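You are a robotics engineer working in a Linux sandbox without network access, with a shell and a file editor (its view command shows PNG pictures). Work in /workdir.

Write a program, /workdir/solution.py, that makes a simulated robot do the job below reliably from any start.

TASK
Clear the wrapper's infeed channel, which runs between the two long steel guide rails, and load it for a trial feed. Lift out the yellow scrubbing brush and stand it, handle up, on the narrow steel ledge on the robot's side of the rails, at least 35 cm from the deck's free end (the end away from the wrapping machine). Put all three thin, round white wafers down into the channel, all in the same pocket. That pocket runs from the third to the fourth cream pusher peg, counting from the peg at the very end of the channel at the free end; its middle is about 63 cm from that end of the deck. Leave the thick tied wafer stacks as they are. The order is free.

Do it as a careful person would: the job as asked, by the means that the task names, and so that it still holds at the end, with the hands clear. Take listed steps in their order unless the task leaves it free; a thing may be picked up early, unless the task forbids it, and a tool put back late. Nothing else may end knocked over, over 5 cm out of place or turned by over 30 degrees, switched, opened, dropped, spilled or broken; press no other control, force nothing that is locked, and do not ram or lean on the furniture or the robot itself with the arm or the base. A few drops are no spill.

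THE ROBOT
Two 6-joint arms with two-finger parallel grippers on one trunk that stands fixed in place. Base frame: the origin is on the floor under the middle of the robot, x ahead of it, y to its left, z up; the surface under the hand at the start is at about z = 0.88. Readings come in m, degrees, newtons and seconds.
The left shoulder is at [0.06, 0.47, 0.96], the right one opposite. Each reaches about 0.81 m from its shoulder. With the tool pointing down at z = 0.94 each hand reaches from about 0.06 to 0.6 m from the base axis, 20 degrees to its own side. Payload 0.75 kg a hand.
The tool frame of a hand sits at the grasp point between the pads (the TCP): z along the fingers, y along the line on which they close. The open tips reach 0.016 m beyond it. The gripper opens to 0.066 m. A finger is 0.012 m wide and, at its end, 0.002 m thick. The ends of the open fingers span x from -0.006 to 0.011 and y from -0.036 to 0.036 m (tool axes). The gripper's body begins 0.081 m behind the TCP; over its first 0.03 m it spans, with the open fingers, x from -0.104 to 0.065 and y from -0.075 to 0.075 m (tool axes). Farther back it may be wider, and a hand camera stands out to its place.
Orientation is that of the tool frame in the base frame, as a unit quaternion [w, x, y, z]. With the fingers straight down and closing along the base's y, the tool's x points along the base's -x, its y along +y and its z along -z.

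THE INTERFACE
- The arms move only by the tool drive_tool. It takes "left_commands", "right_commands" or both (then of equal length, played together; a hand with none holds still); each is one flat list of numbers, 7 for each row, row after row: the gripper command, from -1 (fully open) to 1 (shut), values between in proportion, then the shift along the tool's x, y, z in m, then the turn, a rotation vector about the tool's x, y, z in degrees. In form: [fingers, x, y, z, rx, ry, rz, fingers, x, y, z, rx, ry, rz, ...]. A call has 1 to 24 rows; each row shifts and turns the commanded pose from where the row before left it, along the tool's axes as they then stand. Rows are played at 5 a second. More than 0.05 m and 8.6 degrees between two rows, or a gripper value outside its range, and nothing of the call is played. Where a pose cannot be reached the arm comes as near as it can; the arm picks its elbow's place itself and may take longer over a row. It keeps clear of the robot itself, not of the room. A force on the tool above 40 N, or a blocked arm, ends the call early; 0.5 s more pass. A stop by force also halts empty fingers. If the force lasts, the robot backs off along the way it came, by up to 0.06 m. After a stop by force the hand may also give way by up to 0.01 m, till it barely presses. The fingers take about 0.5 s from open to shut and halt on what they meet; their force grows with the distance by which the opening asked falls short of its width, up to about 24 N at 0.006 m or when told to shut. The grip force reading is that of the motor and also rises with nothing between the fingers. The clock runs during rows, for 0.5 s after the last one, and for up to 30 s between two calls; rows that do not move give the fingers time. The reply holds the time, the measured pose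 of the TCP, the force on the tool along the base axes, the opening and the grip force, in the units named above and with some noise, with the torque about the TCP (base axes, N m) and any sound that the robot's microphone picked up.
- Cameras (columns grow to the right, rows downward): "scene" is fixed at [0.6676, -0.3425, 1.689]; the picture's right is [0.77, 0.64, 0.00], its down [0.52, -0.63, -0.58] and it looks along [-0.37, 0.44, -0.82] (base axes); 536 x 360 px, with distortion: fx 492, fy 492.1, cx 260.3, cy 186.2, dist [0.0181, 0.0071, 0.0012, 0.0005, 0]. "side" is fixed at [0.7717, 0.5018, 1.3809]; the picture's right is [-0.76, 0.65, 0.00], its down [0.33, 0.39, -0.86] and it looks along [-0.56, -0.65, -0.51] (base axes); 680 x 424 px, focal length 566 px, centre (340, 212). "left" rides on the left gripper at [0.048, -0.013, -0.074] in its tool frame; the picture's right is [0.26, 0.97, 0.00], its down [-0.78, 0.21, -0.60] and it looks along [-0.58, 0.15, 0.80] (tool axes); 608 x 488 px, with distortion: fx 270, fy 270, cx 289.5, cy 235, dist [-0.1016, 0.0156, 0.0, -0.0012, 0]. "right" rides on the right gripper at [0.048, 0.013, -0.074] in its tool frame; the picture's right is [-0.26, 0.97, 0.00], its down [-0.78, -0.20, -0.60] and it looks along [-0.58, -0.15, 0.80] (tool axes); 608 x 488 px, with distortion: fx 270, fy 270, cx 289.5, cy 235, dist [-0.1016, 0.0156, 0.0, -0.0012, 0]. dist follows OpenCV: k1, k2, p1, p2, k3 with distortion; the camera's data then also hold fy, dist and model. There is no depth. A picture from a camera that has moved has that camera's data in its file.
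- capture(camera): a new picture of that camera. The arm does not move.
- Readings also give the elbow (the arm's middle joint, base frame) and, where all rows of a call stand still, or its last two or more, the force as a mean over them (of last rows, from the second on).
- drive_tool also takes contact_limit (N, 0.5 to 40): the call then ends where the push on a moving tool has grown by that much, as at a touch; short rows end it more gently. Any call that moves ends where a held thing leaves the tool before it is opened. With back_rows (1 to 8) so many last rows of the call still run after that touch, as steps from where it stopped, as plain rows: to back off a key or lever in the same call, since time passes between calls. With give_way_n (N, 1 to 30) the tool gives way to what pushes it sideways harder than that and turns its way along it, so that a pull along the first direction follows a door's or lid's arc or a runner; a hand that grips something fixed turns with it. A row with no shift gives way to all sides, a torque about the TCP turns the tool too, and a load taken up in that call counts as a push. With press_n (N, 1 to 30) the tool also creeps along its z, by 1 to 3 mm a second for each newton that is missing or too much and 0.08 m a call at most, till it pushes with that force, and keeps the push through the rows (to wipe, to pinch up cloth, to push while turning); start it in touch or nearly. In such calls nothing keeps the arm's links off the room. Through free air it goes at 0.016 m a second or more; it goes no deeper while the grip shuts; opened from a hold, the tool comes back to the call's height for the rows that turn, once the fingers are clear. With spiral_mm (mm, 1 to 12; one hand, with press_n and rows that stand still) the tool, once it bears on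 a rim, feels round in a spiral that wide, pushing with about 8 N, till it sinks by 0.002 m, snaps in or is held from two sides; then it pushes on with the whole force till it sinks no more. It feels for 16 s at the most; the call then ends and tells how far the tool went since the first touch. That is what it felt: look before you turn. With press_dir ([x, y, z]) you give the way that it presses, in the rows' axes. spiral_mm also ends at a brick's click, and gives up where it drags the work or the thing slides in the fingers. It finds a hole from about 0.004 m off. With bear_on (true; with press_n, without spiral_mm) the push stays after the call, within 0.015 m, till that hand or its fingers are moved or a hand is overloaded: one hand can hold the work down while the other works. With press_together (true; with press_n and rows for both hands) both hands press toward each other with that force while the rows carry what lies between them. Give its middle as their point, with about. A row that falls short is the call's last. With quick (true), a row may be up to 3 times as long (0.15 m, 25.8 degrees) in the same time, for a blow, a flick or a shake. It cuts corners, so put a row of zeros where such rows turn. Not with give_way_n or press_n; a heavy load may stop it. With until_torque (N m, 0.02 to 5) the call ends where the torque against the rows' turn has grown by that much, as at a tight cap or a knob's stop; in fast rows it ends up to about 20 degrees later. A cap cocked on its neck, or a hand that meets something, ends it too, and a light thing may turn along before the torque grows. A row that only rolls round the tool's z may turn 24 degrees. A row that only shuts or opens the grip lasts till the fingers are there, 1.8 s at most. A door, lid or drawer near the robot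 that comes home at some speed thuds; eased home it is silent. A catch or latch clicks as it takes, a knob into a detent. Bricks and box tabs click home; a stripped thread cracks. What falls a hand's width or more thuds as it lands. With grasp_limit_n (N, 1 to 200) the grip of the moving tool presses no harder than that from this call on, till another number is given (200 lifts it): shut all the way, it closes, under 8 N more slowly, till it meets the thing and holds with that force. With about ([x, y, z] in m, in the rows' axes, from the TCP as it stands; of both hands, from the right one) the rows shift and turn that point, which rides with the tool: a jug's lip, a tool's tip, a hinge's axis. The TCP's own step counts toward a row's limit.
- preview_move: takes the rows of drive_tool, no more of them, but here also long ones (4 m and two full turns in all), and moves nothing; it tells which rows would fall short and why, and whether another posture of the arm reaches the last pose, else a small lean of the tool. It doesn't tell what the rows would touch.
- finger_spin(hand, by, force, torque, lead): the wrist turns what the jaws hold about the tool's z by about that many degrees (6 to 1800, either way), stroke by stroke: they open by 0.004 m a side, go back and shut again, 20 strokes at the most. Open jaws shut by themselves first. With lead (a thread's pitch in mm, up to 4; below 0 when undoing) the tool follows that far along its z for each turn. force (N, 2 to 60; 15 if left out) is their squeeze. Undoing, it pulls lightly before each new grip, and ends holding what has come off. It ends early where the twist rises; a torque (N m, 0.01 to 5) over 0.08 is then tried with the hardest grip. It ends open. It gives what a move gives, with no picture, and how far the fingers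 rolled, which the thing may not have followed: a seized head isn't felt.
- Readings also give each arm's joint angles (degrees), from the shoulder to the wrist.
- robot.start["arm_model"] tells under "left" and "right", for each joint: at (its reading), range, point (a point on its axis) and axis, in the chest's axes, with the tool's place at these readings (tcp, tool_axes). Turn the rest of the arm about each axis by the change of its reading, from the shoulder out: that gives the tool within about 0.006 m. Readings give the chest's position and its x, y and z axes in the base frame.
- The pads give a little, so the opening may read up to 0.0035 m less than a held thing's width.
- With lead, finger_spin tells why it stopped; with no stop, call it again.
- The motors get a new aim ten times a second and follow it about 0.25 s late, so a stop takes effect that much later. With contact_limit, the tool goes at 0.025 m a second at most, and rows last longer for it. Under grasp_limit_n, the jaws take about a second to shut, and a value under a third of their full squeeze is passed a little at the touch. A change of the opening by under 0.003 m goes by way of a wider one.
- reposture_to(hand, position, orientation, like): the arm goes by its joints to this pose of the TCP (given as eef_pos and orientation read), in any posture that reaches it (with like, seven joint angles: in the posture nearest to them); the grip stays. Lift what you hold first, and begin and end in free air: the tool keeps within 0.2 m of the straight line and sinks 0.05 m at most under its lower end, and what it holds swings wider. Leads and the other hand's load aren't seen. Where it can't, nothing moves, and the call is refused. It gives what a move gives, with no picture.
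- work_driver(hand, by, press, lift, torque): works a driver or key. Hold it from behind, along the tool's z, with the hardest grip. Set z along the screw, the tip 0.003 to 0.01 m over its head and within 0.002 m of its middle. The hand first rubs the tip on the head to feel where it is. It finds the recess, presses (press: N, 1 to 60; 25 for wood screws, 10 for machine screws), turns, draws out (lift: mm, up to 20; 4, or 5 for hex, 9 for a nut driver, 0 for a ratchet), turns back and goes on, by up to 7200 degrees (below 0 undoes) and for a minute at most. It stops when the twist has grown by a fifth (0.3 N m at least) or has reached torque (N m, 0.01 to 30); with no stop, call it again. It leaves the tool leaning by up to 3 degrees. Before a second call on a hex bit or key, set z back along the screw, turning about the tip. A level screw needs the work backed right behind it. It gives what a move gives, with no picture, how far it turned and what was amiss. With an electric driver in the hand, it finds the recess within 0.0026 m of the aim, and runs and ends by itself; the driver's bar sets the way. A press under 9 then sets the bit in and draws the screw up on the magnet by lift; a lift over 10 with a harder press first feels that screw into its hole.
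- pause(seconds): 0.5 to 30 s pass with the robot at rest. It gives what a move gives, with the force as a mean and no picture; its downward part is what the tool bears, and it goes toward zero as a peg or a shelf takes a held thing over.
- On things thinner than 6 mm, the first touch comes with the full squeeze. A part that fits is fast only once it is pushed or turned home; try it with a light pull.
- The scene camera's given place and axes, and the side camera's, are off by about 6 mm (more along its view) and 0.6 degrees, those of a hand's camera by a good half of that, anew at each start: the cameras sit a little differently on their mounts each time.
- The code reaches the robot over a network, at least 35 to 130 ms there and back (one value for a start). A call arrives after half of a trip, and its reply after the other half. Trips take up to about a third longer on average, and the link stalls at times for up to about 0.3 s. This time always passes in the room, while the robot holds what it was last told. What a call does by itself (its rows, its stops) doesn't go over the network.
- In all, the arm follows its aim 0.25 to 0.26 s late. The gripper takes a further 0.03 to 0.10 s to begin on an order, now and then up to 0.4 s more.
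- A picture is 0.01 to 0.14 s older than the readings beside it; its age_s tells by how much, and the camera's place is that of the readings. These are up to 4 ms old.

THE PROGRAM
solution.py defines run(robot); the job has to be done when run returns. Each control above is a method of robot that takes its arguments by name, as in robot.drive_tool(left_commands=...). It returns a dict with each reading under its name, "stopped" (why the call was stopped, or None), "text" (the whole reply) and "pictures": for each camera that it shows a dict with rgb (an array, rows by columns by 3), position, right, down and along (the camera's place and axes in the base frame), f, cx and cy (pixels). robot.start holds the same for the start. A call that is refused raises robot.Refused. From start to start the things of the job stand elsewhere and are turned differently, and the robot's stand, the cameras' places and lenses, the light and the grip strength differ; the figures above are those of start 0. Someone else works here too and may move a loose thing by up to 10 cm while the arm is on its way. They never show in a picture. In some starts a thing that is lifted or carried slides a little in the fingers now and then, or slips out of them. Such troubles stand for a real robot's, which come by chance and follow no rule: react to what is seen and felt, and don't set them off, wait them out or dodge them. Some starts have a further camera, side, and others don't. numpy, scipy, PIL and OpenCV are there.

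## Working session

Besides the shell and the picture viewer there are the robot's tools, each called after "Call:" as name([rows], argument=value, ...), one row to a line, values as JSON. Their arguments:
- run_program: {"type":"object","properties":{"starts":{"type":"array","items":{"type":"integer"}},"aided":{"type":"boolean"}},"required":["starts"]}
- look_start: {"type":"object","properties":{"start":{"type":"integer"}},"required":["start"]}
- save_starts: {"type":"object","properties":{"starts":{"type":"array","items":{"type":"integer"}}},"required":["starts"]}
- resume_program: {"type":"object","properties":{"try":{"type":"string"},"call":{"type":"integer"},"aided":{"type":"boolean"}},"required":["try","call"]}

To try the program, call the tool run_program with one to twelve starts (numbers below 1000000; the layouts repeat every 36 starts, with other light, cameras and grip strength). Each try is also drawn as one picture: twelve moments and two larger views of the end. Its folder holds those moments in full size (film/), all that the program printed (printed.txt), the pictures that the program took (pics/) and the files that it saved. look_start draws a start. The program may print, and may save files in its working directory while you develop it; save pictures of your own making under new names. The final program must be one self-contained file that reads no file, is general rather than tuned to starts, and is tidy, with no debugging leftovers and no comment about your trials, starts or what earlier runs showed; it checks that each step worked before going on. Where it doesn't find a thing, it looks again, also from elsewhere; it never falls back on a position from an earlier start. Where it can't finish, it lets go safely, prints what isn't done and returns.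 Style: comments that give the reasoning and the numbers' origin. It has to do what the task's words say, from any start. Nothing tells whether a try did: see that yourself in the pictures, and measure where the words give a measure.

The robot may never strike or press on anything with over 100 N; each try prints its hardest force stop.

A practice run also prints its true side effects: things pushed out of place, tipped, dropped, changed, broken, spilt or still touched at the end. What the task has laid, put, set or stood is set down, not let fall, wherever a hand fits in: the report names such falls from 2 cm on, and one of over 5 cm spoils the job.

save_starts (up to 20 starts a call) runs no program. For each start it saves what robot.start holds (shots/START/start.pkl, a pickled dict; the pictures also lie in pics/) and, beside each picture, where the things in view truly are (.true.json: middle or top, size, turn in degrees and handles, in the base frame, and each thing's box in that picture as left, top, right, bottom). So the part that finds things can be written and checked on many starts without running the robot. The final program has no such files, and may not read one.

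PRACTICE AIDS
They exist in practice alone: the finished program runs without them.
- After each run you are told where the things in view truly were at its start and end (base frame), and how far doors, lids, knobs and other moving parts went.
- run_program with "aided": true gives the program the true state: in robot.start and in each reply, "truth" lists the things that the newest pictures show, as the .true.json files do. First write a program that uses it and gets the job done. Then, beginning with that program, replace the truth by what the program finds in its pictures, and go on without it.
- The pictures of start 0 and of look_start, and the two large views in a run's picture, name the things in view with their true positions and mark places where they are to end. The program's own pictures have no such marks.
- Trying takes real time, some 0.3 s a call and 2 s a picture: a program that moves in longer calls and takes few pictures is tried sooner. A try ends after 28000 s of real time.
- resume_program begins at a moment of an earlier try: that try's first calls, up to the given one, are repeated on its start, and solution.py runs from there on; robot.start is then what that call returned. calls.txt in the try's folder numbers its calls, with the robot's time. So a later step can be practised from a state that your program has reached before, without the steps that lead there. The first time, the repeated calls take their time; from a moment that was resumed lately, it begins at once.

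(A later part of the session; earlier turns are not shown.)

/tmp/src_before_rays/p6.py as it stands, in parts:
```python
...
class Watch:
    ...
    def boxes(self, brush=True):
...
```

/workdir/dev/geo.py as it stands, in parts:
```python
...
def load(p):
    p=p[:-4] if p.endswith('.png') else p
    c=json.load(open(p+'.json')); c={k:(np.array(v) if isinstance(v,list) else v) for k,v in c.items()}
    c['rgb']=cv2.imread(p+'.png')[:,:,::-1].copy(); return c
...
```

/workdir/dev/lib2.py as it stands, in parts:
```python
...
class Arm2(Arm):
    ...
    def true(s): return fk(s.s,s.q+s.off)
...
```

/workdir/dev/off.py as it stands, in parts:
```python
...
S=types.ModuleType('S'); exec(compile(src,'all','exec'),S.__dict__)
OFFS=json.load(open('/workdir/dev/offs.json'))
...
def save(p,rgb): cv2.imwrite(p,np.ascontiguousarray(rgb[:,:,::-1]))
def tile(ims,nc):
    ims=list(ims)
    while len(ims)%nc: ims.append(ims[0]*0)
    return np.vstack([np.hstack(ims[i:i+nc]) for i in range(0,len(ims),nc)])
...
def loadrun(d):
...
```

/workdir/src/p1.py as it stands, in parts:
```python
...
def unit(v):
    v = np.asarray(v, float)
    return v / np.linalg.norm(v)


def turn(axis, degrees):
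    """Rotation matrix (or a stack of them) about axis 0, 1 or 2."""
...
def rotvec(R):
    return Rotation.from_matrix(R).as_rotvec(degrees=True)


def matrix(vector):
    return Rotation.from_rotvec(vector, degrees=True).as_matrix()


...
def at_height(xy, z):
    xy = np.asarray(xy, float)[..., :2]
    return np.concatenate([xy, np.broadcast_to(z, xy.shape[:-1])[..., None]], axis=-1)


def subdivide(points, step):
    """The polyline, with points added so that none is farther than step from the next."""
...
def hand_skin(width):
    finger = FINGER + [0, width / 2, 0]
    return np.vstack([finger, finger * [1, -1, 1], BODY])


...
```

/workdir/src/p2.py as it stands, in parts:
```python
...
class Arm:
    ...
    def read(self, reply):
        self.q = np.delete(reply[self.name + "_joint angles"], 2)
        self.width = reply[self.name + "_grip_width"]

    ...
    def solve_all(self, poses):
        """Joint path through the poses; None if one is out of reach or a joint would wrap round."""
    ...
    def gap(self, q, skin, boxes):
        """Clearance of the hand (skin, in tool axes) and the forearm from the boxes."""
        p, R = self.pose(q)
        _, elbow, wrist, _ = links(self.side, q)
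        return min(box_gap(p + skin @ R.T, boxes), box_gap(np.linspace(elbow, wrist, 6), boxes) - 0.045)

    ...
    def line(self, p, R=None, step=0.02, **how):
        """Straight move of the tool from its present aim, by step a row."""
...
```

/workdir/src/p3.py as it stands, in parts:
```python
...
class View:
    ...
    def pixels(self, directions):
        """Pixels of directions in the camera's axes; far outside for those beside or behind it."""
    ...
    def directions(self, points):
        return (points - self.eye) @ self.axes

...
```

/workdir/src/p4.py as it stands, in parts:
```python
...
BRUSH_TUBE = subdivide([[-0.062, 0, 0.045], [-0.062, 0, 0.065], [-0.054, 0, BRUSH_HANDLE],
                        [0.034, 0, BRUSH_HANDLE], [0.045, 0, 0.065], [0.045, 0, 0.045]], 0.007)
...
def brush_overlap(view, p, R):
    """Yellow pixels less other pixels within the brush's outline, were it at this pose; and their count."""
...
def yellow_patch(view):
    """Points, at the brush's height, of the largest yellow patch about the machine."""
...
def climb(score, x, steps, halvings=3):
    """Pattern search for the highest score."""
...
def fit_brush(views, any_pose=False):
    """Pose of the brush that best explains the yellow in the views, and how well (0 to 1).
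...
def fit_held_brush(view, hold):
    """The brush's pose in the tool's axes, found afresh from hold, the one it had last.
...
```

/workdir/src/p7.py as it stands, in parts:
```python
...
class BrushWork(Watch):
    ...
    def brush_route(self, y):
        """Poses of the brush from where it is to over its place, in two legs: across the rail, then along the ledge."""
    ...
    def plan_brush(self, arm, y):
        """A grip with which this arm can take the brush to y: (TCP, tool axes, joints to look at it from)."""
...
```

```bash
cd /workdir; cat dev/calls.py dev/bh.py dev/t13.py dev/v.py; grep -v "^left\|^right" runs/019_start5/printed.txt | cut -c1-170 | sed -n 1,90p; cat dev/offs.json
```

```text
import sys; sys.path.insert(0,'/workdir/dev')
from off import *
J,V,log=loadrun(sys.argv[1]); a,b=int(sys.argv[2]),int(sys.argv[3])
for n,k,r in log:
    if a<=n<=b:
        name=[x for x in k if x.endswith('commands')][0].split('_')[0]; arm=J.left if name=='left' else J.right; arm.read(r); p,R=arm.pose()
        tr=[(t['name'][-5:],t['centre'],t.get('tilt'),t.get('yaw')) for t in r.get('truth') or [] if t['name'] in ('scrubbing brush','single sago wafer') and np.linalg.norm(np.array(t['centre'])-p)<0.2]
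        print(n,name[0],len(k[name+'_commands'])//7,'p',p.round(3),'z',R[:,2].round(2),'q2 %.0f'%arm.q[2],'w %.4f'%arm.width,'F',r[name+'_contact_force'],*tr,r['text'].split('sound')[-1][:60] if 'sound' in r['text'] else '')
import sys; sys.path.insert(0,'/workdir/dev')
from off import *
# brush in hand from truth
def truepose(t):
    c=np.array(t['centre']); h=np.array(t['handles'][0])-c; return c,h
for run in sys.argv[1:]:
    J,V,log=loadrun(run); s=int(run.split('start')[1]); d=np.r_[J.cx-OFFS[str(s%36)][0],J.y0-OFFS[str(s%36)][1],0]; print(run)
    for n,k,r in log:
        name=[x for x in k if x.endswith('commands')][0].split('_')[0]; arm=J.left if name=='left' else J.right; arm.read(r); p,R=arm.pose()
        t=[t for t in r.get('truth') or [] if t['name']=='scrubbing brush']
        if t and 0.012<arm.width<0.03:
            t=t[0]; h=np.array(t['handles'][0])+d; c=np.array(t['centre'])+d
            print(' ',n,'t %.1f'%r['clock'],'p',p.round(3),'w %.4f'%arm.width,'handle in tool',((h-p)@R*1000).round(),'centre',((c-p)@R*1000).round(),'tilt',t['tilt'],'yaw',t['yaw'],'grip',r[name+'_grasp_force'])
from t9 import *
for n in map(int,sys.argv[1:]):
    J=job(n); arms=J.arms if J.brush[0][1]>0 else J.arms[::-1]
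    ch=next(((a,y) for y in J.brush_spots() for a in arms if J.plan_brush(a,y)),None)
    if ch is None: print(n,'NO'); continue
    a,y=ch; g,t,_=J.plan_brush(a,y); print(n,'%.2f %.2f'%(J.cx,J.y0),a.name[0],'Y %.2f'%(y-J.y0),len(J.in_brush_way(y)),t[:,2].round(2),'cam up %.2f'%t[2,0],'depth %.3f'%np.linalg.norm(g-J.brush[0]-[0,0,0.075]),end=' ')
    print()
import sys; sys.path.insert(0,'/workdir/dev')
from off import *
d=sys.argv[1]; d='/workdir/runs/'+d if d!='last' else lastrun()
st,views,log=pickle.load(open(d+'/log.pkl','rb')); ns=[l['n'] for l in views]; print(ns)
want=[ns[int(a)] if a.startswith('-') else int(a) for a in sys.argv[2:]]
ims=[]
for n in want:
    im=np.array([l for l in views if l['n']==n][0]['pic']['rgb']); im=cv2.resize(im,(608,488)); cv2.putText(im,str(n),(5,25),0,0.8,(255,0,0),2); ims.append(im)
im=tile(ims,min(len(ims),3 if len(ims)>4 else 2))
if im.shape[1]>1500: im=cv2.resize(im,None,fx=0.8,fy=0.8,interpolation=cv2.INTER_AREA)
save('/tmp/v.png',im)
   0.0 #0 >survey
        TRUE brush [ 0.653 -0.167  0.922] tilt 0 yaw 88.0
        TRUE wafer [0.483 0.068 0.882] tilt 0 yaw -151.0
        TRUE wafer [ 0.472 -0.088  0.882] tilt 0 yaw -81.0
        TRUE wafer [ 0.485 -0.219  0.882] tilt 0 yaw -2.0
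cx y0 0.6542833874161776 -0.17399999999999977 wafers [[0.4882 0.0657],[ 0.477  -0.0909],[ 0.4903 -0.222 ]]
  64.2 #40 >move_brush
  64.2 #40  >find_brush
   brush [ 0.6582 -0.1699  0.88  ] [0.0347 0.9994 0.    ] [0. 0. 1.]
  76.2 #46  >search_ledge 3
  76.2 #46  >carry_brush [32]
  76.2 #46   >slide right [[ 0.4903 -0.222 ],[ 0.4043 -0.191 ]] <(3, 3)> [ 29.5559  24.8565  72.8014  -1.4136  84.6718 139.379 ]
  79.1 #48    <find_wafer [[ 0.4891 -0.222 ],V48]
        TRUE wafer [ 0.406 -0.189  0.882] tilt 0 yaw -1.0
        TRUE wafer [ 0.404 -0.188  0.882] tilt 0 yaw -1.0
        TRUE wafer [ 0.402 -0.188  0.882] tilt 0 yaw -1.0
        TRUE wafer [ 0.403 -0.187  0.882] tilt 0 yaw -1.0
        TRUE wafer [ 0.403 -0.188  0.882] tilt 0 yaw -1.0
  93.7 #59    <find_wafer [[ 0.4071 -0.1904],V59]
  93.7 #59   <slide [[ 0.4071 -0.1904],V59]
        TRUE brush [ 0.652 -0.166  0.923] tilt 2 yaw 88.0
        TRUE brush [ 0.476 -0.158  0.982] tilt 36 yaw 112.0
        TRUE brush [ 0.475 -0.158  0.982] tilt 36 yaw 112.0
   HELD up [ 0.46 -0.14  0.88] slide [-2.  0.  1.] w 0.0211
        TRUE brush [ 0.468 -0.338  0.952] tilt 48 yaw 110.0
        TRUE brush [ 0.467 -0.338  0.952] tilt 48 yaw 110.0
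   HELD up [ 0.74 -0.04  0.67] slide [-6. -0.  0.] w 0.0172
Setback: the right arm cannot reach that far
 110.4 #69 >recover
        TRUE brush [ 0.467 -0.342  0.943] tilt 52 yaw 104.0
        TRUE brush [ 0.493 -0.334  0.906] tilt 106 yaw 93.0
 117.2 #72 >move_brush
 117.2 #72  >find_brush
   brush [ 0.4579 -0.3394  0.9137] [-0.0448  0.9984  0.0349] [ 0.9768  0.0511 -0.2078]
 179.1 #114  >search_ledge 3
 179.1 #114  >carry_brush [32]
Setback: the brush is out of reach
 179.1 #114 >recover
end 189 s, 115 calls                                                                                                                                                      
{"0": [0.55, 0.0275], "1": [0.6000000000000001, 0.0775], "2": [0.55, -0.0225], "3": [0.65, 0.2275], "4": [0.6000000000000001, 0.0775], "5": [0.65, -0.1725], "6": [0.55, -0.0725], "7": [0.65, 0.2275], "8": [0.55, -0.0725], "9": [0.65, 0.2275], "10": [0.65, 0.2275], "11": [0.55, -0.0725], "12": [0.6000000000000001, -0.1225], "13": [0.6000000000000001, -0.2225], "14": [0.55, 0.0275], "15": [0.55, 0.1275], "16": [0.55, -0.0725], "17": [0.55, 0.2275], "18": [0.6000000000000001, -0.1225], "19": [0.55, 0.0275], "20": [0.6000000000000001, -0.0725], "21": [0.6000000000000001, -0.2225], "22": [0.55, 0.0275], "23": [0.6000000000000001, 0.1775], "24": [0.55, -0.0725], "25": [0.55, -0.1725], "26": [0.55, 0.1275], "27": [0.55, 0.0275], "28": [0.55, 0.1275], "29": [0.55, -0.1725], "30": [0.55, 0.0275], "31": [0.55, -0.0725], "32": [0.65, 0.1275], "33": [0.55, 0.2275], "34": [0.7, 0.2775], "35": [0.55, 0.0275]}
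```

```bash
cd /workdir/dev; time python3 t13.py 2>&1 | tail -40
```

```text
real	0m0.316s
user	0m0.455s
sys	0m0.039s
```

```bash
cd /workdir/dev; cat t9.py; time python3 t13.py $(seq 0 35) 2>&1 | tail -40; python3 calls.py 019_start5 60 72; python3 bh.py 019_start5
```

```text
import sys; sys.path.insert(0,'/workdir/dev')
from off import *
def layout(n):
    T={}
    for f in glob.glob(f'/workdir/shots/{n}/pics/*.true.json'):
        for t in json.load(open(f))['things']:
            if 'centre' in t: T[(t['name'],tuple(t['centre']))]=t
    return [np.array(k[1][:2]) for k in T if k[0]=='single sago wafer'],[T[k] for k in T if k[0]=='scrubbing brush'][0],OFFS[str(n)]
def job(n):
    W,B,(cx,y0)=layout(n); J=S.Job(types.SimpleNamespace(start=pickle.load(open(f'/workdir/shots/{n}/start.pkl','rb'))))
    J.cx,J.y0,J.wafers=cx,y0,W; J.brush_measured=True; J.brush=(np.r_[B['centre'][:2],0.88],S.turn(2,B['yaw'])); return J
if __name__=='__main__':
  for n in (map(int,sys.argv[1:]) if sys.argv[1:] else range(36)):
    t=time.time(); J=job(n); print(n,'%.2f %.2f'%(J.cx,J.y0),end=' ')
    arms=J.arms if J.brush[0][1]>0 else J.arms[::-1]
    ch=next(((a,y) for y in J.brush_spots() for a in arms if J.plan_brush(a,y)),None)
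    if ch is None: print('NO BRUSH'); continue
    a,y=ch; print(a.name[0],'Y %.2f'%(y-J.y0),'block',len(J.in_brush_way(y)),J.plan_brush(a,y)[1][:,2].round(2),end=' ')
    J.brush=(np.array([J.cx+S.BRUSH_X,y,0.88]),S.turn(2,90))
    try: J.choose_loader()
    except S.Setback: print('NO LOADER'); continue
    R,_,dn,*_=J.lay_poses(J.loader,*J.lay_pose); print(J.loader.name[0],J.lay_pose,'w%d tip%d'%(J.lay_width*1000,1000*((dn+R@[0,-J.loader.side*J.lay_width/2,0.016])[2]-0.88)),end=' '); t1=time.time()
    ys=np.arange(-0.24,0.25,0.03); print(''.join('0' if J.plan_pinch(np.array([J.cx+S.EDGE+S.INSET,y]),S.INSET,[0]) else '.' for y in ys),''.join('0' if J.plan_pinch(np.array([J.cx+S.RAIL_FOOT+S.INSET,J.y0+y]),S.INSET) else '.' for y in np.arange(-0.09,0.1,0.03)),'%.1f %.1fs'%(t1-t,time.time()-t1))
0 0.55 0.03 l Y 0.27 0 [ 0.23 -0.65 -0.72] cam up 0.62 depth 0.012 
1 0.60 0.08 l Y 0.29 0 [ 0.31 -0.64 -0.71] cam up 0.58 depth 0.008 
2 0.55 -0.02 l Y 0.45 0 [ 0.26 -0.76 -0.59] cam up -0.69 depth 0.012 
3 0.65 0.23 l Y 0.27 0 [ 0.23 -0.65 -0.72] cam up 0.62 depth 0.012 
4 0.60 0.08 l Y 0.27 0 [ 0.31 -0.64 -0.71] cam up 0.58 depth 0.008 
5 0.65 -0.17 r Y -0.17 1 [ 0.34  0.62 -0.71] cam up 0.58 depth 0.008 
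6 0.55 -0.07 r Y -0.17 1 [ 0.    0.67 -0.74] cam up 0.67 depth 0.012 
7 0.65 0.23 l Y 0.27 0 [ 0.23 -0.65 -0.72] cam up 0.62 depth 0.012 
8 0.55 -0.07 r Y 0.25 1 [ 0.2   0.77 -0.6 ] cam up 0.73 depth 0.012 
9 0.65 0.23 l Y 0.27 0 [ 0.23 -0.65 -0.72] cam up 0.62 depth 0.012 
10 0.65 0.23 l Y 0.27 0 [ 0.23 -0.65 -0.72] cam up 0.62 depth 0.012 
11 0.55 -0.07 r Y -0.17 1 [ 0.    0.67 -0.74] cam up 0.67 depth 0.012 
12 0.60 -0.12 r Y -0.17 1 [ 0.16  0.66 -0.73] cam up 0.65 depth 0.012 
13 0.60 -0.22 r Y -0.17 1 [ 0.    0.67 -0.74] cam up 0.67 depth 0.012 
14 0.55 0.03 l Y 0.43 0 [ 0.23 -0.65 -0.72] cam up 0.62 depth 0.012 
15 0.55 0.13 l Y 0.27 0 [-0.   -0.67 -0.74] cam up 0.67 depth 0.012 
16 0.55 -0.07 r Y 0.25 1 [ 0.2   0.77 -0.6 ] cam up 0.73 depth 0.012 
17 0.55 0.23 l Y 0.27 0 [-0.   -0.26 -0.97] cam up 0.26 depth 0.012 
18 0.60 -0.12 r Y -0.17 1 [ 0.16  0.66 -0.73] cam up 0.65 depth 0.012 
19 0.55 0.03 l Y 0.27 0 [ 0.23 -0.65 -0.72] cam up 0.62 depth 0.012 
20 0.60 -0.07 r Y -0.17 0 [ 0.2   0.77 -0.6 ] cam up 0.73 depth 0.012 
21 0.60 -0.22 r Y -0.17 0 [ 0.    0.67 -0.74] cam up 0.67 depth 0.012 
22 0.55 0.03 l Y 0.27 0 [ 0.23 -0.65 -0.72] cam up 0.62 depth 0.012 
23 0.60 0.18 l Y 0.27 0 [ 0.18 -0.49 -0.85] cam up 0.48 depth 0.012 
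24 0.55 -0.07 r Y -0.17 0 [ 0.01  0.67 -0.74] cam up 0.67 depth 0.012 
25 0.55 -0.17 r Y -0.17 1 [ 0.    0.5  -0.87] cam up 0.50 depth 0.012 
26 0.55 0.13 l Y 0.27 0 [-0.   -0.67 -0.74] cam up 0.67 depth 0.012 
27 0.55 0.03 l Y 0.27 0 [ 0.23 -0.65 -0.72] cam up 0.62 depth 0.012 
28 0.55 0.13 l Y 0.27 0 [-0.   -0.67 -0.74] cam up 0.67 depth 0.012 
29 0.55 -0.17 r Y 0.35 0 [ 0.01  0.79 -0.61] cam up -0.76 depth 0.004 
30 0.55 0.03 l Y 0.27 0 [ 0.23 -0.65 -0.72] cam up 0.62 depth 0.012 
31 0.55 -0.07 r Y 0.25 1 [ 0.2   0.77 -0.6 ] cam up 0.73 depth 0.012 
32 0.65 0.13 l Y 0.27 0 [ 0.45 -0.6  -0.66] cam up 0.50 depth 0.004 
33 0.55 0.23 l Y 0.27 0 [ 0.  0. -1.] cam up 0.00 depth 0.012 
34 0.70 0.28 l Y 0.27 0 [ 0.5  -0.43 -0.75] cam up 0.36 depth 0.004 
35 0.55 0.03 l Y 0.27 0 [ 0.23 -0.65 -0.72] cam up 0.62 depth 0.012 
60 r 11 p [ 0.63  -0.194  1.019] z [ 0.52  0.41 -0.75] q2 63 w 0.0658 F [-20.7, -7.2, -4.0] ('brush', [0.653, -0.167, 0.922], 0, 88.0) 
62 r 4 p [ 0.642 -0.181  0.981] z [ 0.52  0.42 -0.75] q2 62 w 0.0479 F [-22.1, -8.4, -3.2] ('brush', [0.653, -0.167, 0.922], 0, 88.0) 
64 r 6 p [ 0.661 -0.168  0.953] z [ 0.52  0.41 -0.75] q2 56 w 0.0479 F [-27.3, -10.4, -4.3] ('brush', [0.653, -0.167, 0.922], 0, 88.0) 
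65 r 4 p [ 0.66  -0.167  0.952] z [ 0.52  0.41 -0.75] q2 56 w 0.0217 F [-14.5, -5.7, 0.5] ('brush', [0.652, -0.166, 0.923], 2, 88.0) 
66 r 21 p [ 0.488 -0.17   1.021] z [ 0.5   0.43 -0.75] q2 97 w 0.0211 F [17.8, 9.5, 0.8] ('brush', [0.476, -0.158, 0.982], 36, 112.0) ('wafer', [0.472, -0.088, 0.882], 0, -81.0) ('wafer', [0.403, -0.188, 0.882], 0, -1.0) 
68 r 15 p [ 0.488 -0.341  0.985] z [ 0.51  0.43 -0.74] q2 116 w 0.0172 F [12.9, 3.5, -1.0] ('brush', [0.468, -0.338, 0.952], 48, 110.0) 
70 r 4 p [ 0.49  -0.342  0.973] z [ 0.51  0.43 -0.74] q2 117 w 0.0173 F [3.8, 1.5, 8.4] ('brush', [0.467, -0.342, 0.943], 52, 104.0) ('wafer', [0.403, -0.188, 0.882], 0, -1.0) 
71 r 11 p [ 0.489 -0.344  0.968] z [ 0.51  0.43 -0.75] q2 117 w 0.0417 F [5.2, -0.4, 5.5] ('brush', [0.493, -0.334, 0.906], 106, 93.0) ('wafer', [0.403, -0.188, 0.882], 0, -1.0) 
72 r 7 p [ 0.488 -0.344  1.031] z [ 0.5   0.43 -0.75] q2 110 w 0.0417 F [-0.4, 1.2, -10.7] ('brush', [0.493, -0.334, 0.906], 106, 93.0) 
019_start5
  65 t 101.6 p [ 0.66  -0.167  0.952] w 0.0217 handle in tool [-8.  0. -9.] centre [-10. -20.  20.] tilt 2 yaw 88.0 grip 25.9
  66 t 106.4 p [ 0.488 -0.17   1.021] w 0.0211 handle in tool [-15.   1.  17.] centre [ -3. -28.  30.] tilt 36 yaw 112.0 grip 25.7
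  68 t 110.4 p [ 0.488 -0.341  0.985] w 0.0172 handle in tool [-15.   1.  13.] centre [ -6. -32.  18.] tilt 48 yaw 110.0 grip 26.1
  70 t 112.2 p [ 0.49  -0.342  0.973] w 0.0173 handle in tool [-16.   1.  10.] centre [ -7. -32.  12.] tilt 52 yaw 104.0 grip 26.4
real	0m15.581s
user	0m15.686s
sys	0m0.078s
```

```bash
cd /workdir/dev; python3 bh.py 019_start68 019_start70 019_start32 019_start34 019_start29 017_start8 | cut -c1-150; cat > t15.py <<'E'
from off import *
J,V,log=loadrun('019_start5')
arm=J.right
J.brush=(np.array([0.6582,-0.1699,0.88]),S.turn(2,88.0))
y=J.y0+S.BRUSH_MIN_Y+0.025
grasp,tool,hover=J.plan_brush(arm,y); p,R=J.brush
planned=((p-grasp)@tool,tool.T@R)
hold=S.fit_held_brush(V[67],planned)
across,along=J.brush_route(y)
turned=S.rotvec(hold[1]@planned[1].T); print(turned)
handle=hold[0]+hold[1][:,2]*S.BRUSH_HANDLE
for share in (1,.7,.4,0):
    tools=[R@(S.matrix(turned*share)@planned[1]).T for _,R in along]
    stages=[(p+R[:,2]*S.BRUSH_HANDLE-t@handle,t) for (p,R),t in zip(along,tools)]
    path=arm.solve_all(stages)
    print(share,tools[0][:,2].round(2),None if path is None else [(q.round(),round(arm.gap(q,S.hand_skin(.024),J.boxes(False)),3)) for q in (path[0],path[-1])])
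E
python3 t15.py
```

```text
019_start68
  53 t 93.3 p [0.655 0.125 0.953] w 0.0203 handle in tool [13.  3. -1.] centre [-7. 23. 17.] tilt 6 yaw 89.0 grip 31.2
  54 t 98.3 p [0.484 0.125 1.021] w 0.0203 handle in tool [12.  2. -1.] centre [-8. 23. 18.] tilt 7 yaw 89.0 grip 30.7
  56 t 102.8 p [0.486 0.398 0.978] w 0.0203 handle in tool [14.  3.  0.] centre [-6. 23. 19.] tilt 7 yaw 89.0 grip 31.5
  58 t 104.2 p [0.488 0.398 0.979] w 0.0203 handle in tool [14.  2. -0.] centre [-5. 24. 19.] tilt 2 yaw 89.0 grip 31.1
  59 t 105.3 p [0.488 0.398 0.965] w 0.0203 handle in tool [14.  2.  0.] centre [-6. 23. 19.] tilt 2 yaw 89.0 grip 30.7
  60 t 106.7 p [0.488 0.399 0.96 ] w 0.0203 handle in tool [14.  2.  0.] centre [-5. 23. 18.] tilt 2 yaw 89.0 grip 30.7
  61 t 108.1 p [0.488 0.398 0.955] w 0.0203 handle in tool [14.  1.  0.] centre [-5. 22. 19.] tilt 2 yaw 89.0 grip 31.2
  62 t 109.5 p [0.488 0.398 0.952] w 0.0203 handle in tool [15.  1.  0.] centre [-5. 22. 18.] tilt 2 yaw 89.0 grip 31.1
  63 t 110.8 p [0.489 0.398 0.952] w 0.0201 handle in tool [15.  2. -0.] centre [-5. 25. 17.] tilt 0 yaw 89.0 grip 31.1
  64 t 112.2 p [0.491 0.397 0.951] w 0.0199 handle in tool [15.  1. -2.] centre [-5. 23. 16.] tilt 1 yaw 89.0 grip 30.6
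  65 t 113.6 p [0.492 0.397 0.951] w 0.0193 handle in tool [15.  1. -2.] centre [-3. 25. 16.] tilt 2 yaw 89.0 grip 30.9
  66 t 114.8 p [0.495 0.399 0.954] w 0.0193 handle in tool [15.  2. -1.] centre [-4. 26. 16.] tilt 3 yaw 89.0 grip 31.0
019_start70
  49 t 81.8 p [0.705 0.272 0.952] w 0.0212 handle in tool [12.  2.  0.] centre [-8. 20. 21.] tilt 0 yaw 90.0 grip 31.2
  50 t 86.9 p [0.535 0.267 1.023] w 0.0212 handle in tool [13. -0. -0.] centre [-8. 19. 20.] tilt 1 yaw 90.0 grip 31.6
  52 t 91.8 p [0.535 0.547 0.979] w 0.0212 handle in tool [13.  1. -1.] centre [-7. 19. 19.] tilt 0 yaw 90.0 grip 31.4
  54 t 93.3 p [0.534 0.548 0.964] w 0.0212 handle in tool [14.  1. -1.] centre [-6. 19. 19.] tilt 1 yaw 90.0 grip 31.2
  55 t 94.8 p [0.535 0.546 0.959] w 0.0212 handle in tool [12.  0. -1.] centre [-7. 19. 20.] tilt 1 yaw 90.0 grip 31.2
  56 t 96.2 p [0.535 0.546 0.954] w 0.0212 handle in tool [13.  1. -1.] centre [-7. 19. 19.] tilt 1 yaw 90.0 grip 31.2
  57 t 97.7 p [0.535 0.546 0.951] w 0.0212 handle in tool [13.  1. -1.] centre [-7. 19. 20.] tilt 1 yaw 90.0 grip 30.8
  58 t 99.1 p [0.535 0.545 0.95 ] w 0.0212 handle in tool [12.  0. -1.] centre [-7. 20. 20.] tilt 0 yaw 90.0 grip 31.4
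  59 t 100.6 p [0.537 0.545 0.95 ] w 0.0211 handle in tool [13.  1. -1.] centre [-7. 19. 19.] tilt 0 yaw 90.0 grip 31.3
  60 t 102.0 p [0.54  0.546 0.95 ] w 0.0208 handle in tool [14.  1. -1.] centre [-7. 21. 18.] tilt 1 yaw 90.0 grip 31.3
  61 t 103.3 p [0.542 0.546 0.951] w 0.0208 handle in tool [13.  1. -2.] centre [-7. 21. 18.] tilt 2 yaw 90.0 grip 30.6
019_start32
  54 t 90.7 p [0.656 0.125 0.953] w 0.0212 handle in tool [13.  3.  1.] centre [-7. 21. 22.] tilt 0 yaw 90.0 grip 31.5
  55 t 95.6 p [0.486 0.123 1.019] w 0.0212 handle in tool [13.  3.  1.] centre [-8. 22. 21.] tilt 1 yaw 89.0 grip 31.9
  57 t 100.4 p [0.489 0.392 0.975] w 0.0212 handle in tool [15.  4.  0.] centre [-5. 22. 20.] tilt 5 yaw 92.0 grip 31.8
  59 t 101.6 p [0.488 0.393 0.963] w 0.0212 handle in tool [15.  4.  1.] centre [-5. 22. 22.] tilt 4 yaw 92.0 grip 32.0
  60 t 102.9 p [0.489 0.393 0.958] w 0.0212 handle in tool [16.  4. -0.] centre [-6. 22. 21.] tilt 4 yaw 92.0 grip 32.3
  61 t 104.3 p [0.49  0.394 0.957] w 0.0212 handle in tool [15.  4.  0.] centre [-5. 23. 20.] tilt 4 yaw 92.0 grip 32.2
  62 t 105.6 p [0.491 0.394 0.955] w 0.0211 handle in tool [15.  4.  0.] centre [-4. 23. 21.] tilt 3 yaw 92.0 grip 31.6
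  63 t 107.0 p [0.492 0.394 0.953] w 0.0209 handle in tool [15.  4. -0.] centre [-4. 24. 21.] tilt 3 yaw 91.0 grip 32.3
  64 t 107.9 p [0.494 0.394 0.954] w 0.0209 handle in tool [15.  4.  0.] centre [-4. 23. 22.] tilt 3 yaw 91.0 grip 32.0
019_start34
  50 t 80.9 p [0.704 0.27  0.95 ] w 0.0208 handle in tool [ 8.  2. -5.] centre [-13.  21.  16.] tilt 1 yaw 89.0 grip 24.2
  51 t 85.9 p [0.535 0.269 1.022] w 0.0207 handle in tool [ 8.  2. -4.] centre [-13.  21.  16.] tilt 1 yaw 89.0 grip 24.9
  53 t 87.3 p [0.532 0.273 1.027] w 0.0207 handle in tool [ 8.  2. -6.] centre [-11.  21.  15.] tilt 7 yaw 89.0 grip 23.3
  54 t 91.9 p [0.532 0.551 0.984] w 0.0207 handle in tool [ 9.  1. -5.] centre [-12.  20.  16.] tilt 7 yaw 89.0 grip 24.1
  56 t 93.2 p [0.533 0.546 0.966] w 0.0207 handle in tool [ 8.  2. -5.] centre [-12.  21.  16.] tilt 3 yaw 89.0 grip 23.6
  57 t 94.5 p [0.536 0.546 0.962] w 0.0207 handle in tool [ 8.  2. -5.] centre [-12.  20.  16.] tilt 3 yaw 89.0 grip 24.4
  58 t 95.9 p [0.535 0.546 0.957] w 0.0207 handle in tool [ 9.  2. -6.] centre [-11.  20.  15.] tilt 3 yaw 89.0 grip 23.8
  59 t 97.3 p [0.536 0.546 0.952] w 0.0207 handle in tool [ 8.  2. -5.] centre [-11.  20.  15.] tilt 3 yaw 89.0 grip 23.5
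  60 t 98.7 p [0.536 0.546 0.95 ] w 0.0200 handle in tool [ 8.  2. -5.] centre [-10.  23.  14.] tilt 1 yaw 89.0 grip 24.2
  61 t 100.1 p [0.537 0.546 0.949] w 0.0197 handle in tool [ 9.  1. -6.] centre [-10.  23.  13.] tilt 1 yaw 90.0 grip 23.9
  62 t 101.5 p [0.538 0.545 0.949] w 0.0194 handle in tool [ 9.  2. -6.] centre [-11.  24.  12.] tilt 1 yaw 90.0 grip 23.9
  63 t 102.5 p [0.539 0.546 0.949] w 0.0194 handle in tool [10.  1. -6.] centre [-10.  23.  12.] tilt 2 yaw 89.0 grip 23.5
019_start29
  57 t 90.7 p [ 0.567 -0.182  0.952] w 0.0227 handle in tool [  6.   1. -12.] centre [24. 12. 14.] tilt 1 yaw 99.0 grip 20.9
  88 t 143.2 p [ 0.604 -0.151  0.941] w 0.0158 handle in tool [12.  2. -4.] centre [ 4. 34.  6.] tilt 60 yaw 85.0 grip 21.3
017_start8
  75 t 125.7 p [ 0.549 -0.077  0.952] w 0.0232 handle in tool [ 3.  2. -9.] centre [23. 10. 18.] tilt 0 yaw 90.0 grip 33.3
  76 t 131.1 p [ 0.379 -0.039  0.98 ] w 0.0232 handle in tool [  1.   1. -10.] centre [22.  9. 18.] tilt 1 yaw 90.0 grip 32.7
  77 t 134.8 p [0.378 0.179 0.969] w 0.0232 handle in tool [  2.   2. -10.] centre [21.  9. 18.] tilt 1 yaw 90.0 grip 33.0
  78 t 136.2 p [0.376 0.181 0.969] w 0.0232 handle in tool [  1.   1. -11.] centre [20.  9. 17.] tilt 1 yaw 90.0 grip 32.8
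  79 t 137.6 p [0.377 0.182 0.956] w 0.0232 handle in tool [  2.   2. -10.] centre [21.  9. 17.] tilt 1 yaw 90.0 grip 33.3
  80 t 138.9 p [0.378 0.182 0.953] w 0.0232 handle in tool [  2.   1. -10.] centre [21.  9. 17.] tilt 1 yaw 90.0 grip 32.9
  81 t 140.3 p [0.378 0.183 0.951] w 0.0232 handle in tool [  2.   2. -10.] centre [21. 10. 18.] tilt 1 yaw 90.0 grip 33.1
  82 t 141.7 p [0.378 0.184 0.951] w 0.0232 handle in tool [  2.   2. -10.] centre [22.  9. 17.] tilt 1 yaw 90.0 grip 32.6
  83 t 143.0 p [0.378 0.184 0.95 ] w 0.0232 handle in tool [  1.   2. -11.] centre [20.  9. 17.] tilt 1 yaw 90.0 grip 32.8
  84 t 144.4 p [0.378 0.184 0.951] w 0.0232 handle in tool [  1.   2. -10.] centre [21.  9. 17.] tilt 0 yaw 90.0 grip 32.6
  85 t 145.5 p [0.378 0.184 0.955] w 0.0232 handle in tool [  2.   2. -10.] centre [22.  9. 18.] tilt 1 yaw 90.0 grip 32.7
[24.9048 16.2151  7.7703]
1 [ 0.86  0.16 -0.49] None
0.7 [ 0.77  0.24 -0.59] None
0.4 [ 0.67  0.33 -0.67] None
0 [ 0.5   0.43 -0.75] [(array([ 32.,   8.,  96.,  15.,  36., 109.]), 0.099), (array([  5.,  -1., 116.,  47.,  36.,  61.]), 0.061)]
```

```bash
cd /workdir/dev; cat t14.py; python3 v.py 019_start5 63 67 69; python3 -c "
import json;t=[t for t in json.load(open('/workdir/shots/5/pics/000_scene.true.json'))['things'] if 'brush' in t['name']];print(t)"
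```

```text
import sys; sys.path.insert(0,'/workdir/dev')
from off import *
for run in sys.argv[1:]:
    J,V,log=loadrun(run); s=int(run.split('start')[1]); d=np.r_[J.cx-OFFS[str(s%36)][0],J.y0-OFFS[str(s%36)][1],0]; print(run)
    held=[n for n,v in V.items() if v.arm and 0.012<v.width<0.03]
    before=[V[n] for n in V if n<held[0] and V[n].arm and V[n].width>0.06 and S.yellow_patch(V[n]) is not None and V[n].eye[2]>1.1][-3:]
    bp,bR,q=S.fit_brush(before)
    v=V[held[0]]; tp,tR=v.arm.pose(v.q); hold0=(bp-tp)@tR,tR.T@bR
    hold=S.fit_held_brush(v,hold0,False); print('  ref shift',((hold[0]-hold0[0])*1000).round(1))
    for n in held:
        v=V[n]; tp,tR=v.arm.pose(v.q); T=[t for t in v.truth if t['name']=='scrubbing brush'][0]; t=time.time()
        p,R=S.fit_held_brush(v,hold); sl=(p+R[:,2]*0.075-hold[0]-hold[1][:,2]*0.075)*1000; p,R=tp+tR@p,tR@R; m,c=S.brush_overlap(v,p,R); hc=np.array(T['handles'][0])-T['centre']
        print(' ',n,'slide',sl.round(),'q %.2f'%(m/max(c,1)),c,'up',R[:,2].round(2),'tilt %.0f'%np.degrees(np.arccos(R[2,2])),'centre err',((p+R[:,2]*0.042-d-T['centre'])*1000).round(),'| true tilt',T['tilt'],'yaw',T['yaw'],'hc',(hc*1000).round(),'%.1fs'%(time.time()-t))
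[3, 5, 7, 9, 11, 13, 15, 17, 19, 23, 25, 27, 29, 31, 33, 35, 37, 40, 42, 44, 46, 48, 51, 59, 61, 63, 67, 69, 74, 76, 78, 80, 82, 84, 86, 88, 90, 92, 94, 96, 98, 101, 103, 106, 108, 110, 112, 114]
[{'name': 'scrubbing brush', 'centre': [0.653, -0.167, 0.922], 'size': [0.163, 0.063, 0.084], 'yaw': 88.0, 'tilt': 0, 'foot_top_z': [0.88, 0.964], 'handles': [[0.652, -0.176, 0.955]], 'box': [356, 228, 404, 313]}]
```

View /tmp/v.png

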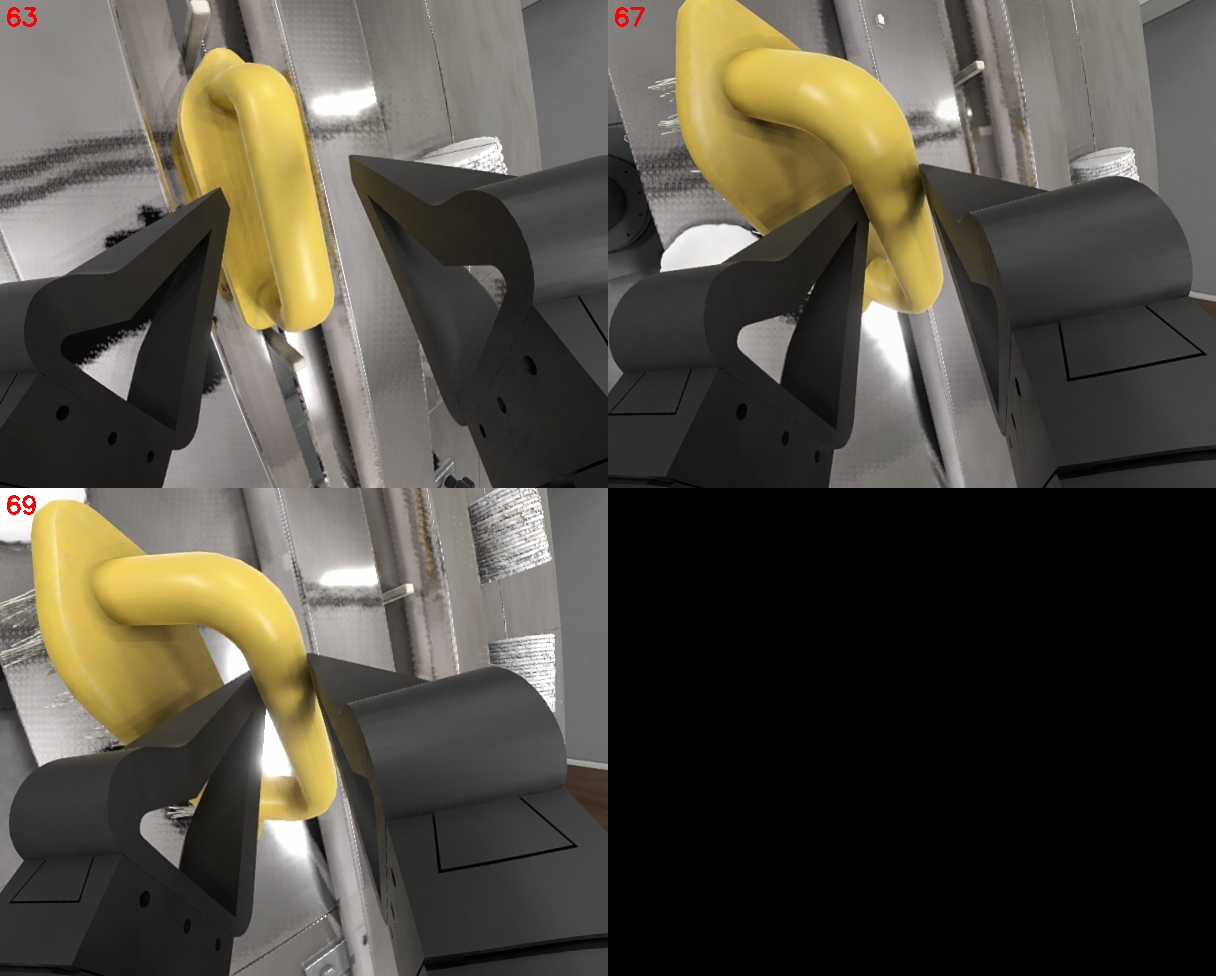

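```bash
cd /workdir/dev; cat > t16.py <<'E'
from off import *
def fit(view, hold, steps=(0.006,0.008,10,6), rolls=(0,-25,25), pen=1e5):
    tool_p, tool_R = view.arm.pose(view.q)
    along=hold[1][:,0]; out=S.unit(np.cross(along,[0,1.,0]))
    def pose(x):
        R = S.turn(1, x[3]) @ hold[1] @ S.turn(0, x[2])
        return hold[0] + (hold[1] - R)[:, 2] * S.BRUSH_HANDLE + out*x[0]+along*x[1], R
    def score(x):
        p, R = pose(x)
        return S.brush_overlap(view, tool_p + tool_R @ p, tool_R @ R)[0]-pen*abs(x[1])
    fits = [S.climb(score, np.array([0, 0, roll, 0.0]), steps, 2) for roll in rolls]
    return pose(max(fits, key=lambda fit: fit[1])[0])
for run in sys.argv[1:]:
    J,V,log=loadrun(run); s=int(run.split('start')[1]); d=np.r_[J.cx-OFFS[str(s%36)][0],J.y0-OFFS[str(s%36)][1],0]; print(run)
    held=[n for n,v in V.items() if v.arm and 0.012<v.width<0.03]
    before=[V[n] for n in V if n<held[0] and V[n].arm and V[n].width>0.06 and S.yellow_patch(V[n]) is not None and V[n].eye[2]>1.1][-3:]
    bp,bR,q=S.fit_brush(before)
    n0,k,r=[l for l in log if l[0]<held[0] and 0.012<l[2][V[held[0]].arm.name+'_grip_width']<0.03][0]
    arm=V[held[0]].arm; arm.read(r); tp,tR=arm.pose(); hold=(bp-tp)@tR,tR.T@bR
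    for n in held:
        v=V[n]; tp,tR=v.arm.pose(v.q); T=[t for t in v.truth if t['name']=='scrubbing brush'][0]; t=time.time()
        p,R=fit(v,hold); sl=(p+R[:,2]*0.075-hold[0]-hold[1][:,2]*0.075)*1000; p,R=tp+tR@p,tR@R; m,c=S.brush_overlap(v,p,R); hc=np.array(T['handles'][0])-T['centre']
        print(' ',n,'slide',sl.round(),'q %.2f'%(m/max(c,1)),c,'up',R[:,2].round(2),'tilt %.0f'%np.degrees(np.arccos(R[2,2])),'centre err',((p+R[:,2]*0.042-d-T['centre'])*1000).round(),'| true tilt',T['tilt'],'yaw',T['yaw'],'hc',(hc*1000).round(),'%.1fs'%(time.time()-t))
E
python3 t16.py 019_start5 019_start32 019_start34 019_start68 019_start70; python3 v.py 019_start34 52 55
```

```text
019_start5
  67 slide [-2.  0. -4.] q 0.68 34668 up [ 0.36 -0.17  0.92] tilt 24 centre err [ -8. -10.  15.] | true tilt 36 yaw 112.0 hc [ 20. -17.  22.] 0.2s
  69 slide [-2.  0. -4.] q 0.76 34362 up [ 0.95 -0.01  0.31] tilt 72 centre err [-19.  -7.  28.] | true tilt 48 yaw 110.0 hc [ 28. -10.  18.] 0.3s
019_start32
  56 slide [-0.  0. -8.] q 0.85 21906 up [ 0.02 -0.01  1.  ] tilt 1 centre err [-1.  7.  6.] | true tilt 1 yaw 89.0 hc [  1. -10.  33.] 0.1s
  58 slide [-0.  0. -4.] q 0.79 21627 up [ 0.08 -0.06  0.99] tilt 6 centre err [0. 6. 1.] | true tilt 5 yaw 92.0 hc [  2. -12.  32.] 0.1s
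019_start34
  52 slide [ 2. -0. -4.] q 0.78 19458 up [0.05 0.   1.  ] tilt 3 centre err [-1.  1.  3.] | true tilt 1 yaw 89.0 hc [  0. -10.  33.] 0.1s
  55 slide [ 1. -0. -1.] q 0.70 19071 up [-0.06 -0.01  1.  ] tilt 3 centre err [-1.  2.  1.] | true tilt 7 yaw 89.0 hc [ -5. -10.  33.] 0.1s
019_start68
  55 slide [ 0. -0.  4.] q 0.61 24984 up [ 0.23 -0.01  0.97] tilt 13 centre err [-1.  2. -4.] | true tilt 7 yaw 89.0 hc [  4. -10.  32.] 0.1s
  57 slide [-1.  0.  1.] q 0.66 24678 up [0.18 0.02 0.98] tilt 11 centre err [-1.  5. -3.] | true tilt 7 yaw 89.0 hc [  3. -10.  32.] 0.2s
019_start70
  51 slide [-1.  0.  1.] q 0.61 26325 up [0.02 0.   1.  ] tilt 1 centre err [-1.  1. -3.] | true tilt 1 yaw 90.0 hc [  0. -10.  33.] 0.2s
  53 slide [-1.  0.  1.] q 0.70 26757 up [ 0.01 -0.01  1.  ] tilt 1 centre err [-1.  0. -4.] | true tilt 1 yaw 90.0 hc [  0. -10.  33.] 0.2s
[3, 5, 7, 9, 11, 13, 15, 17, 21, 23, 25, 27, 29, 31, 33, 36, 39, 41, 43, 45, 47, 52, 55, 68, 70, 72]
```

```bash
cd /workdir/dev; cat > t17.py <<'E'
from off import *
def truepose(T,d,flip=None):
    c=np.array(T['centre'])+d; hc=np.array(T['handles'][0])-T['centre']
    # handle = centre + R@(-0.0095,0,0.033)
    best=None
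    from scipy.optimize import least_squares
    def res(x):
        R=S.turn(2,x[0])@S.turn(1,x[2])@S.turn(0,x[1]); yaw=np.degrees(np.arctan2(R[1,0],R[0,0]))
        return np.r_[(R@[-0.0095,0,0.033]-hc)*1000,(np.degrees(np.arccos(np.clip(R[2,2],-1,1)))-T['tilt']),((yaw-T['yaw']+180)%360-180)]
    f=min((least_squares(res,[T['yaw'],r,1]) for r in (-90,-30,30,90)),key=lambda f:f.cost); x=f.x
    R=S.turn(2,x[0])@S.turn(1,x[2])@S.turn(0,x[1]); return c-R[:,2]*0.042,R
def overlay(v,p,R):
    im=v.rgb.copy()
    y=v.yellow; im[y>0.3]=(im[y>0.3]*0.6+np.array([100,100,0])*0.4*2).clip(0,255); im[(y==0)]=im[y==0]*0.5+[0,0,60]
    eye=(v.eye-p)@R
    for c in S.BRUSH_TUBE[::2]:
        w=p+R@c; dd=v.directions(w); uv=v.pixels(dd); r=0.012/np.linalg.norm(dd)*v.K[0,0]
        cv2.circle(im,tuple(int(a) for a in uv),int(r),(255,0,0),1)
    o=S.BRUSH_OUTLINE; pts=np.vstack([o,o[::-1]*[1,-1]]); pts=S.subdivide(np.vstack([pts,pts[:1]]),0.005)
    for z in (0.031,0.036):
        uv=v.pixels(v.directions(p+S.at_height(pts,z)@R.T)); cv2.polylines(im,[uv.astype(np.int32)],False,(0,160,0),1)
    return im
if __name__=='__main__':
    ims=[]
    for a in sys.argv[1:]:
        run,n=a.split(':'); J,V,log=loadrun(run); s=int(run.split('start')[1]); d=np.r_[J.cx-OFFS[str(s%36)][0],J.y0-OFFS[str(s%36)][1],0]
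        v=V[int(n)]; T=[t for t in v.truth if t['name']=='scrubbing brush'][0]; ims.append(overlay(v,*truepose(T,d)))
    save('/tmp/v.png',tile(ims,2))
E
python3 t17.py 019_start5:67 019_start5:69 019_start34:52 019_start68:55
```

```text
(no output)
```

View /tmp/v.png

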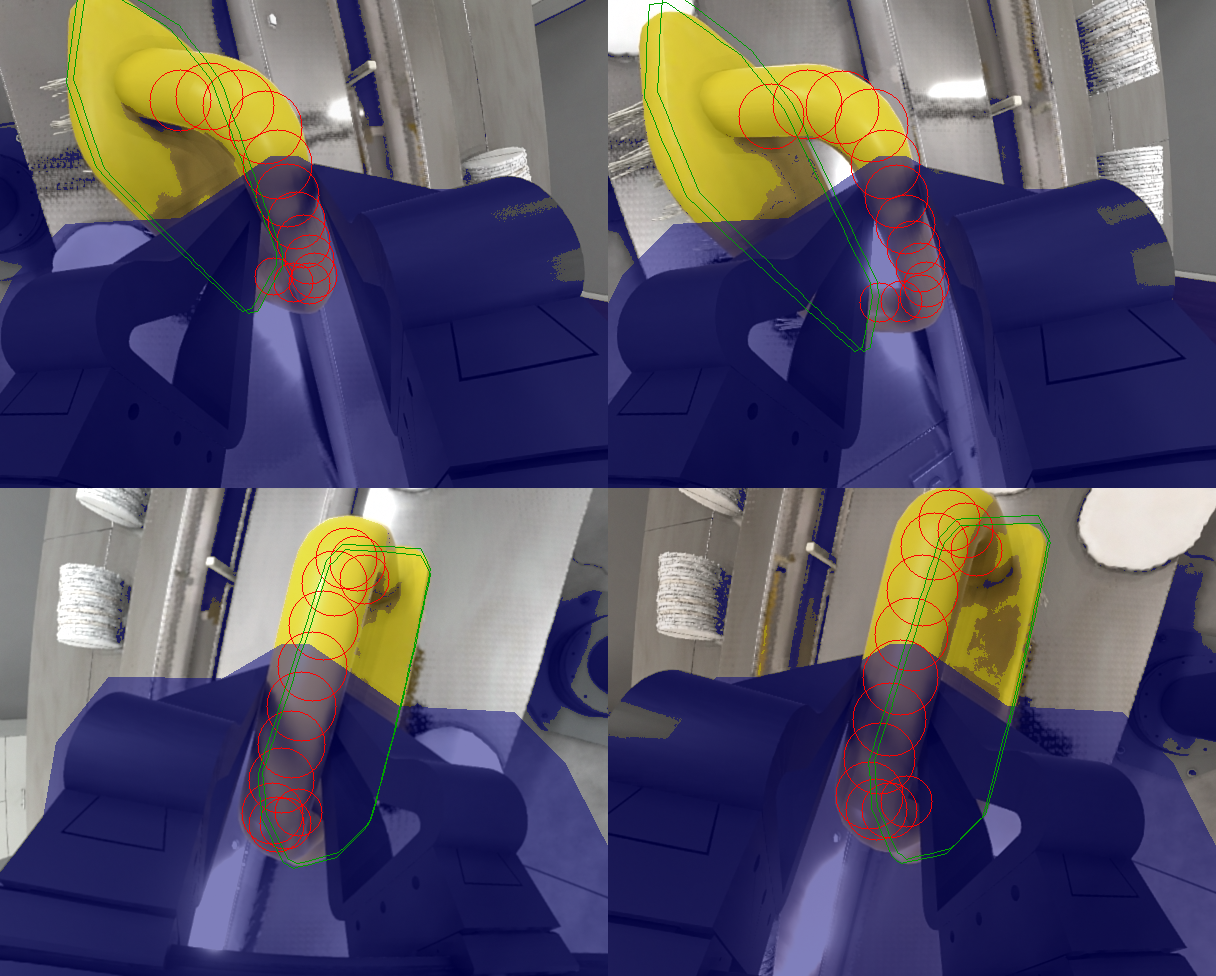

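```bash
cd /workdir/dev; cat > t18.py <<'E'
from t17 import *
run='019_start5'; J,V,log=loadrun(run); s=5; d=np.r_[J.cx-OFFS[str(s%36)][0],J.y0-OFFS[str(s%36)][1],0]
ims=[]
for n,v in V.items():
    if n<73 or not v.arm: continue
    T=[t for t in v.truth if t['name']=='scrubbing brush']
    if not T: continue
    p,R=truepose(T[0],d)
    e=(v.eye-p)@R; 
    if np.linalg.norm(e)>0.33: continue
    z,x=np.meshgrid(np.arange(0.1,-0.01,-0.0003),np.arange(-0.1,0.1,0.0003),indexing='ij')
    uv=v.pixels(v.directions(p+np.stack([x,0*x,z],-1)@R.T)).astype(np.float32); im=cv2.remap(v.rgb,uv[...,0],uv[...,1],cv2.INTER_LINEAR)
    f=lambda c:(int((c[0]+0.1)/0.0003),int((0.1-c[2])/0.0003))
    for c in S.BRUSH_TUBE[::2]: cv2.circle(im,f(c),40,(255,0,0),1)
    for zz in (0,0.031,0.036): cv2.line(im,f([-0.081,0,zz]),f([0.081,0,zz]),(0,160,0),1)
    cv2.putText(im,'%d %s'%(n,e.round(2)),(5,25),0,0.7,(255,0,0),2); ims.append(im)
print(len(ims)); save('/tmp/v.png',tile(ims[:4],2))
E
python3 t18.py
```

```text
13
```

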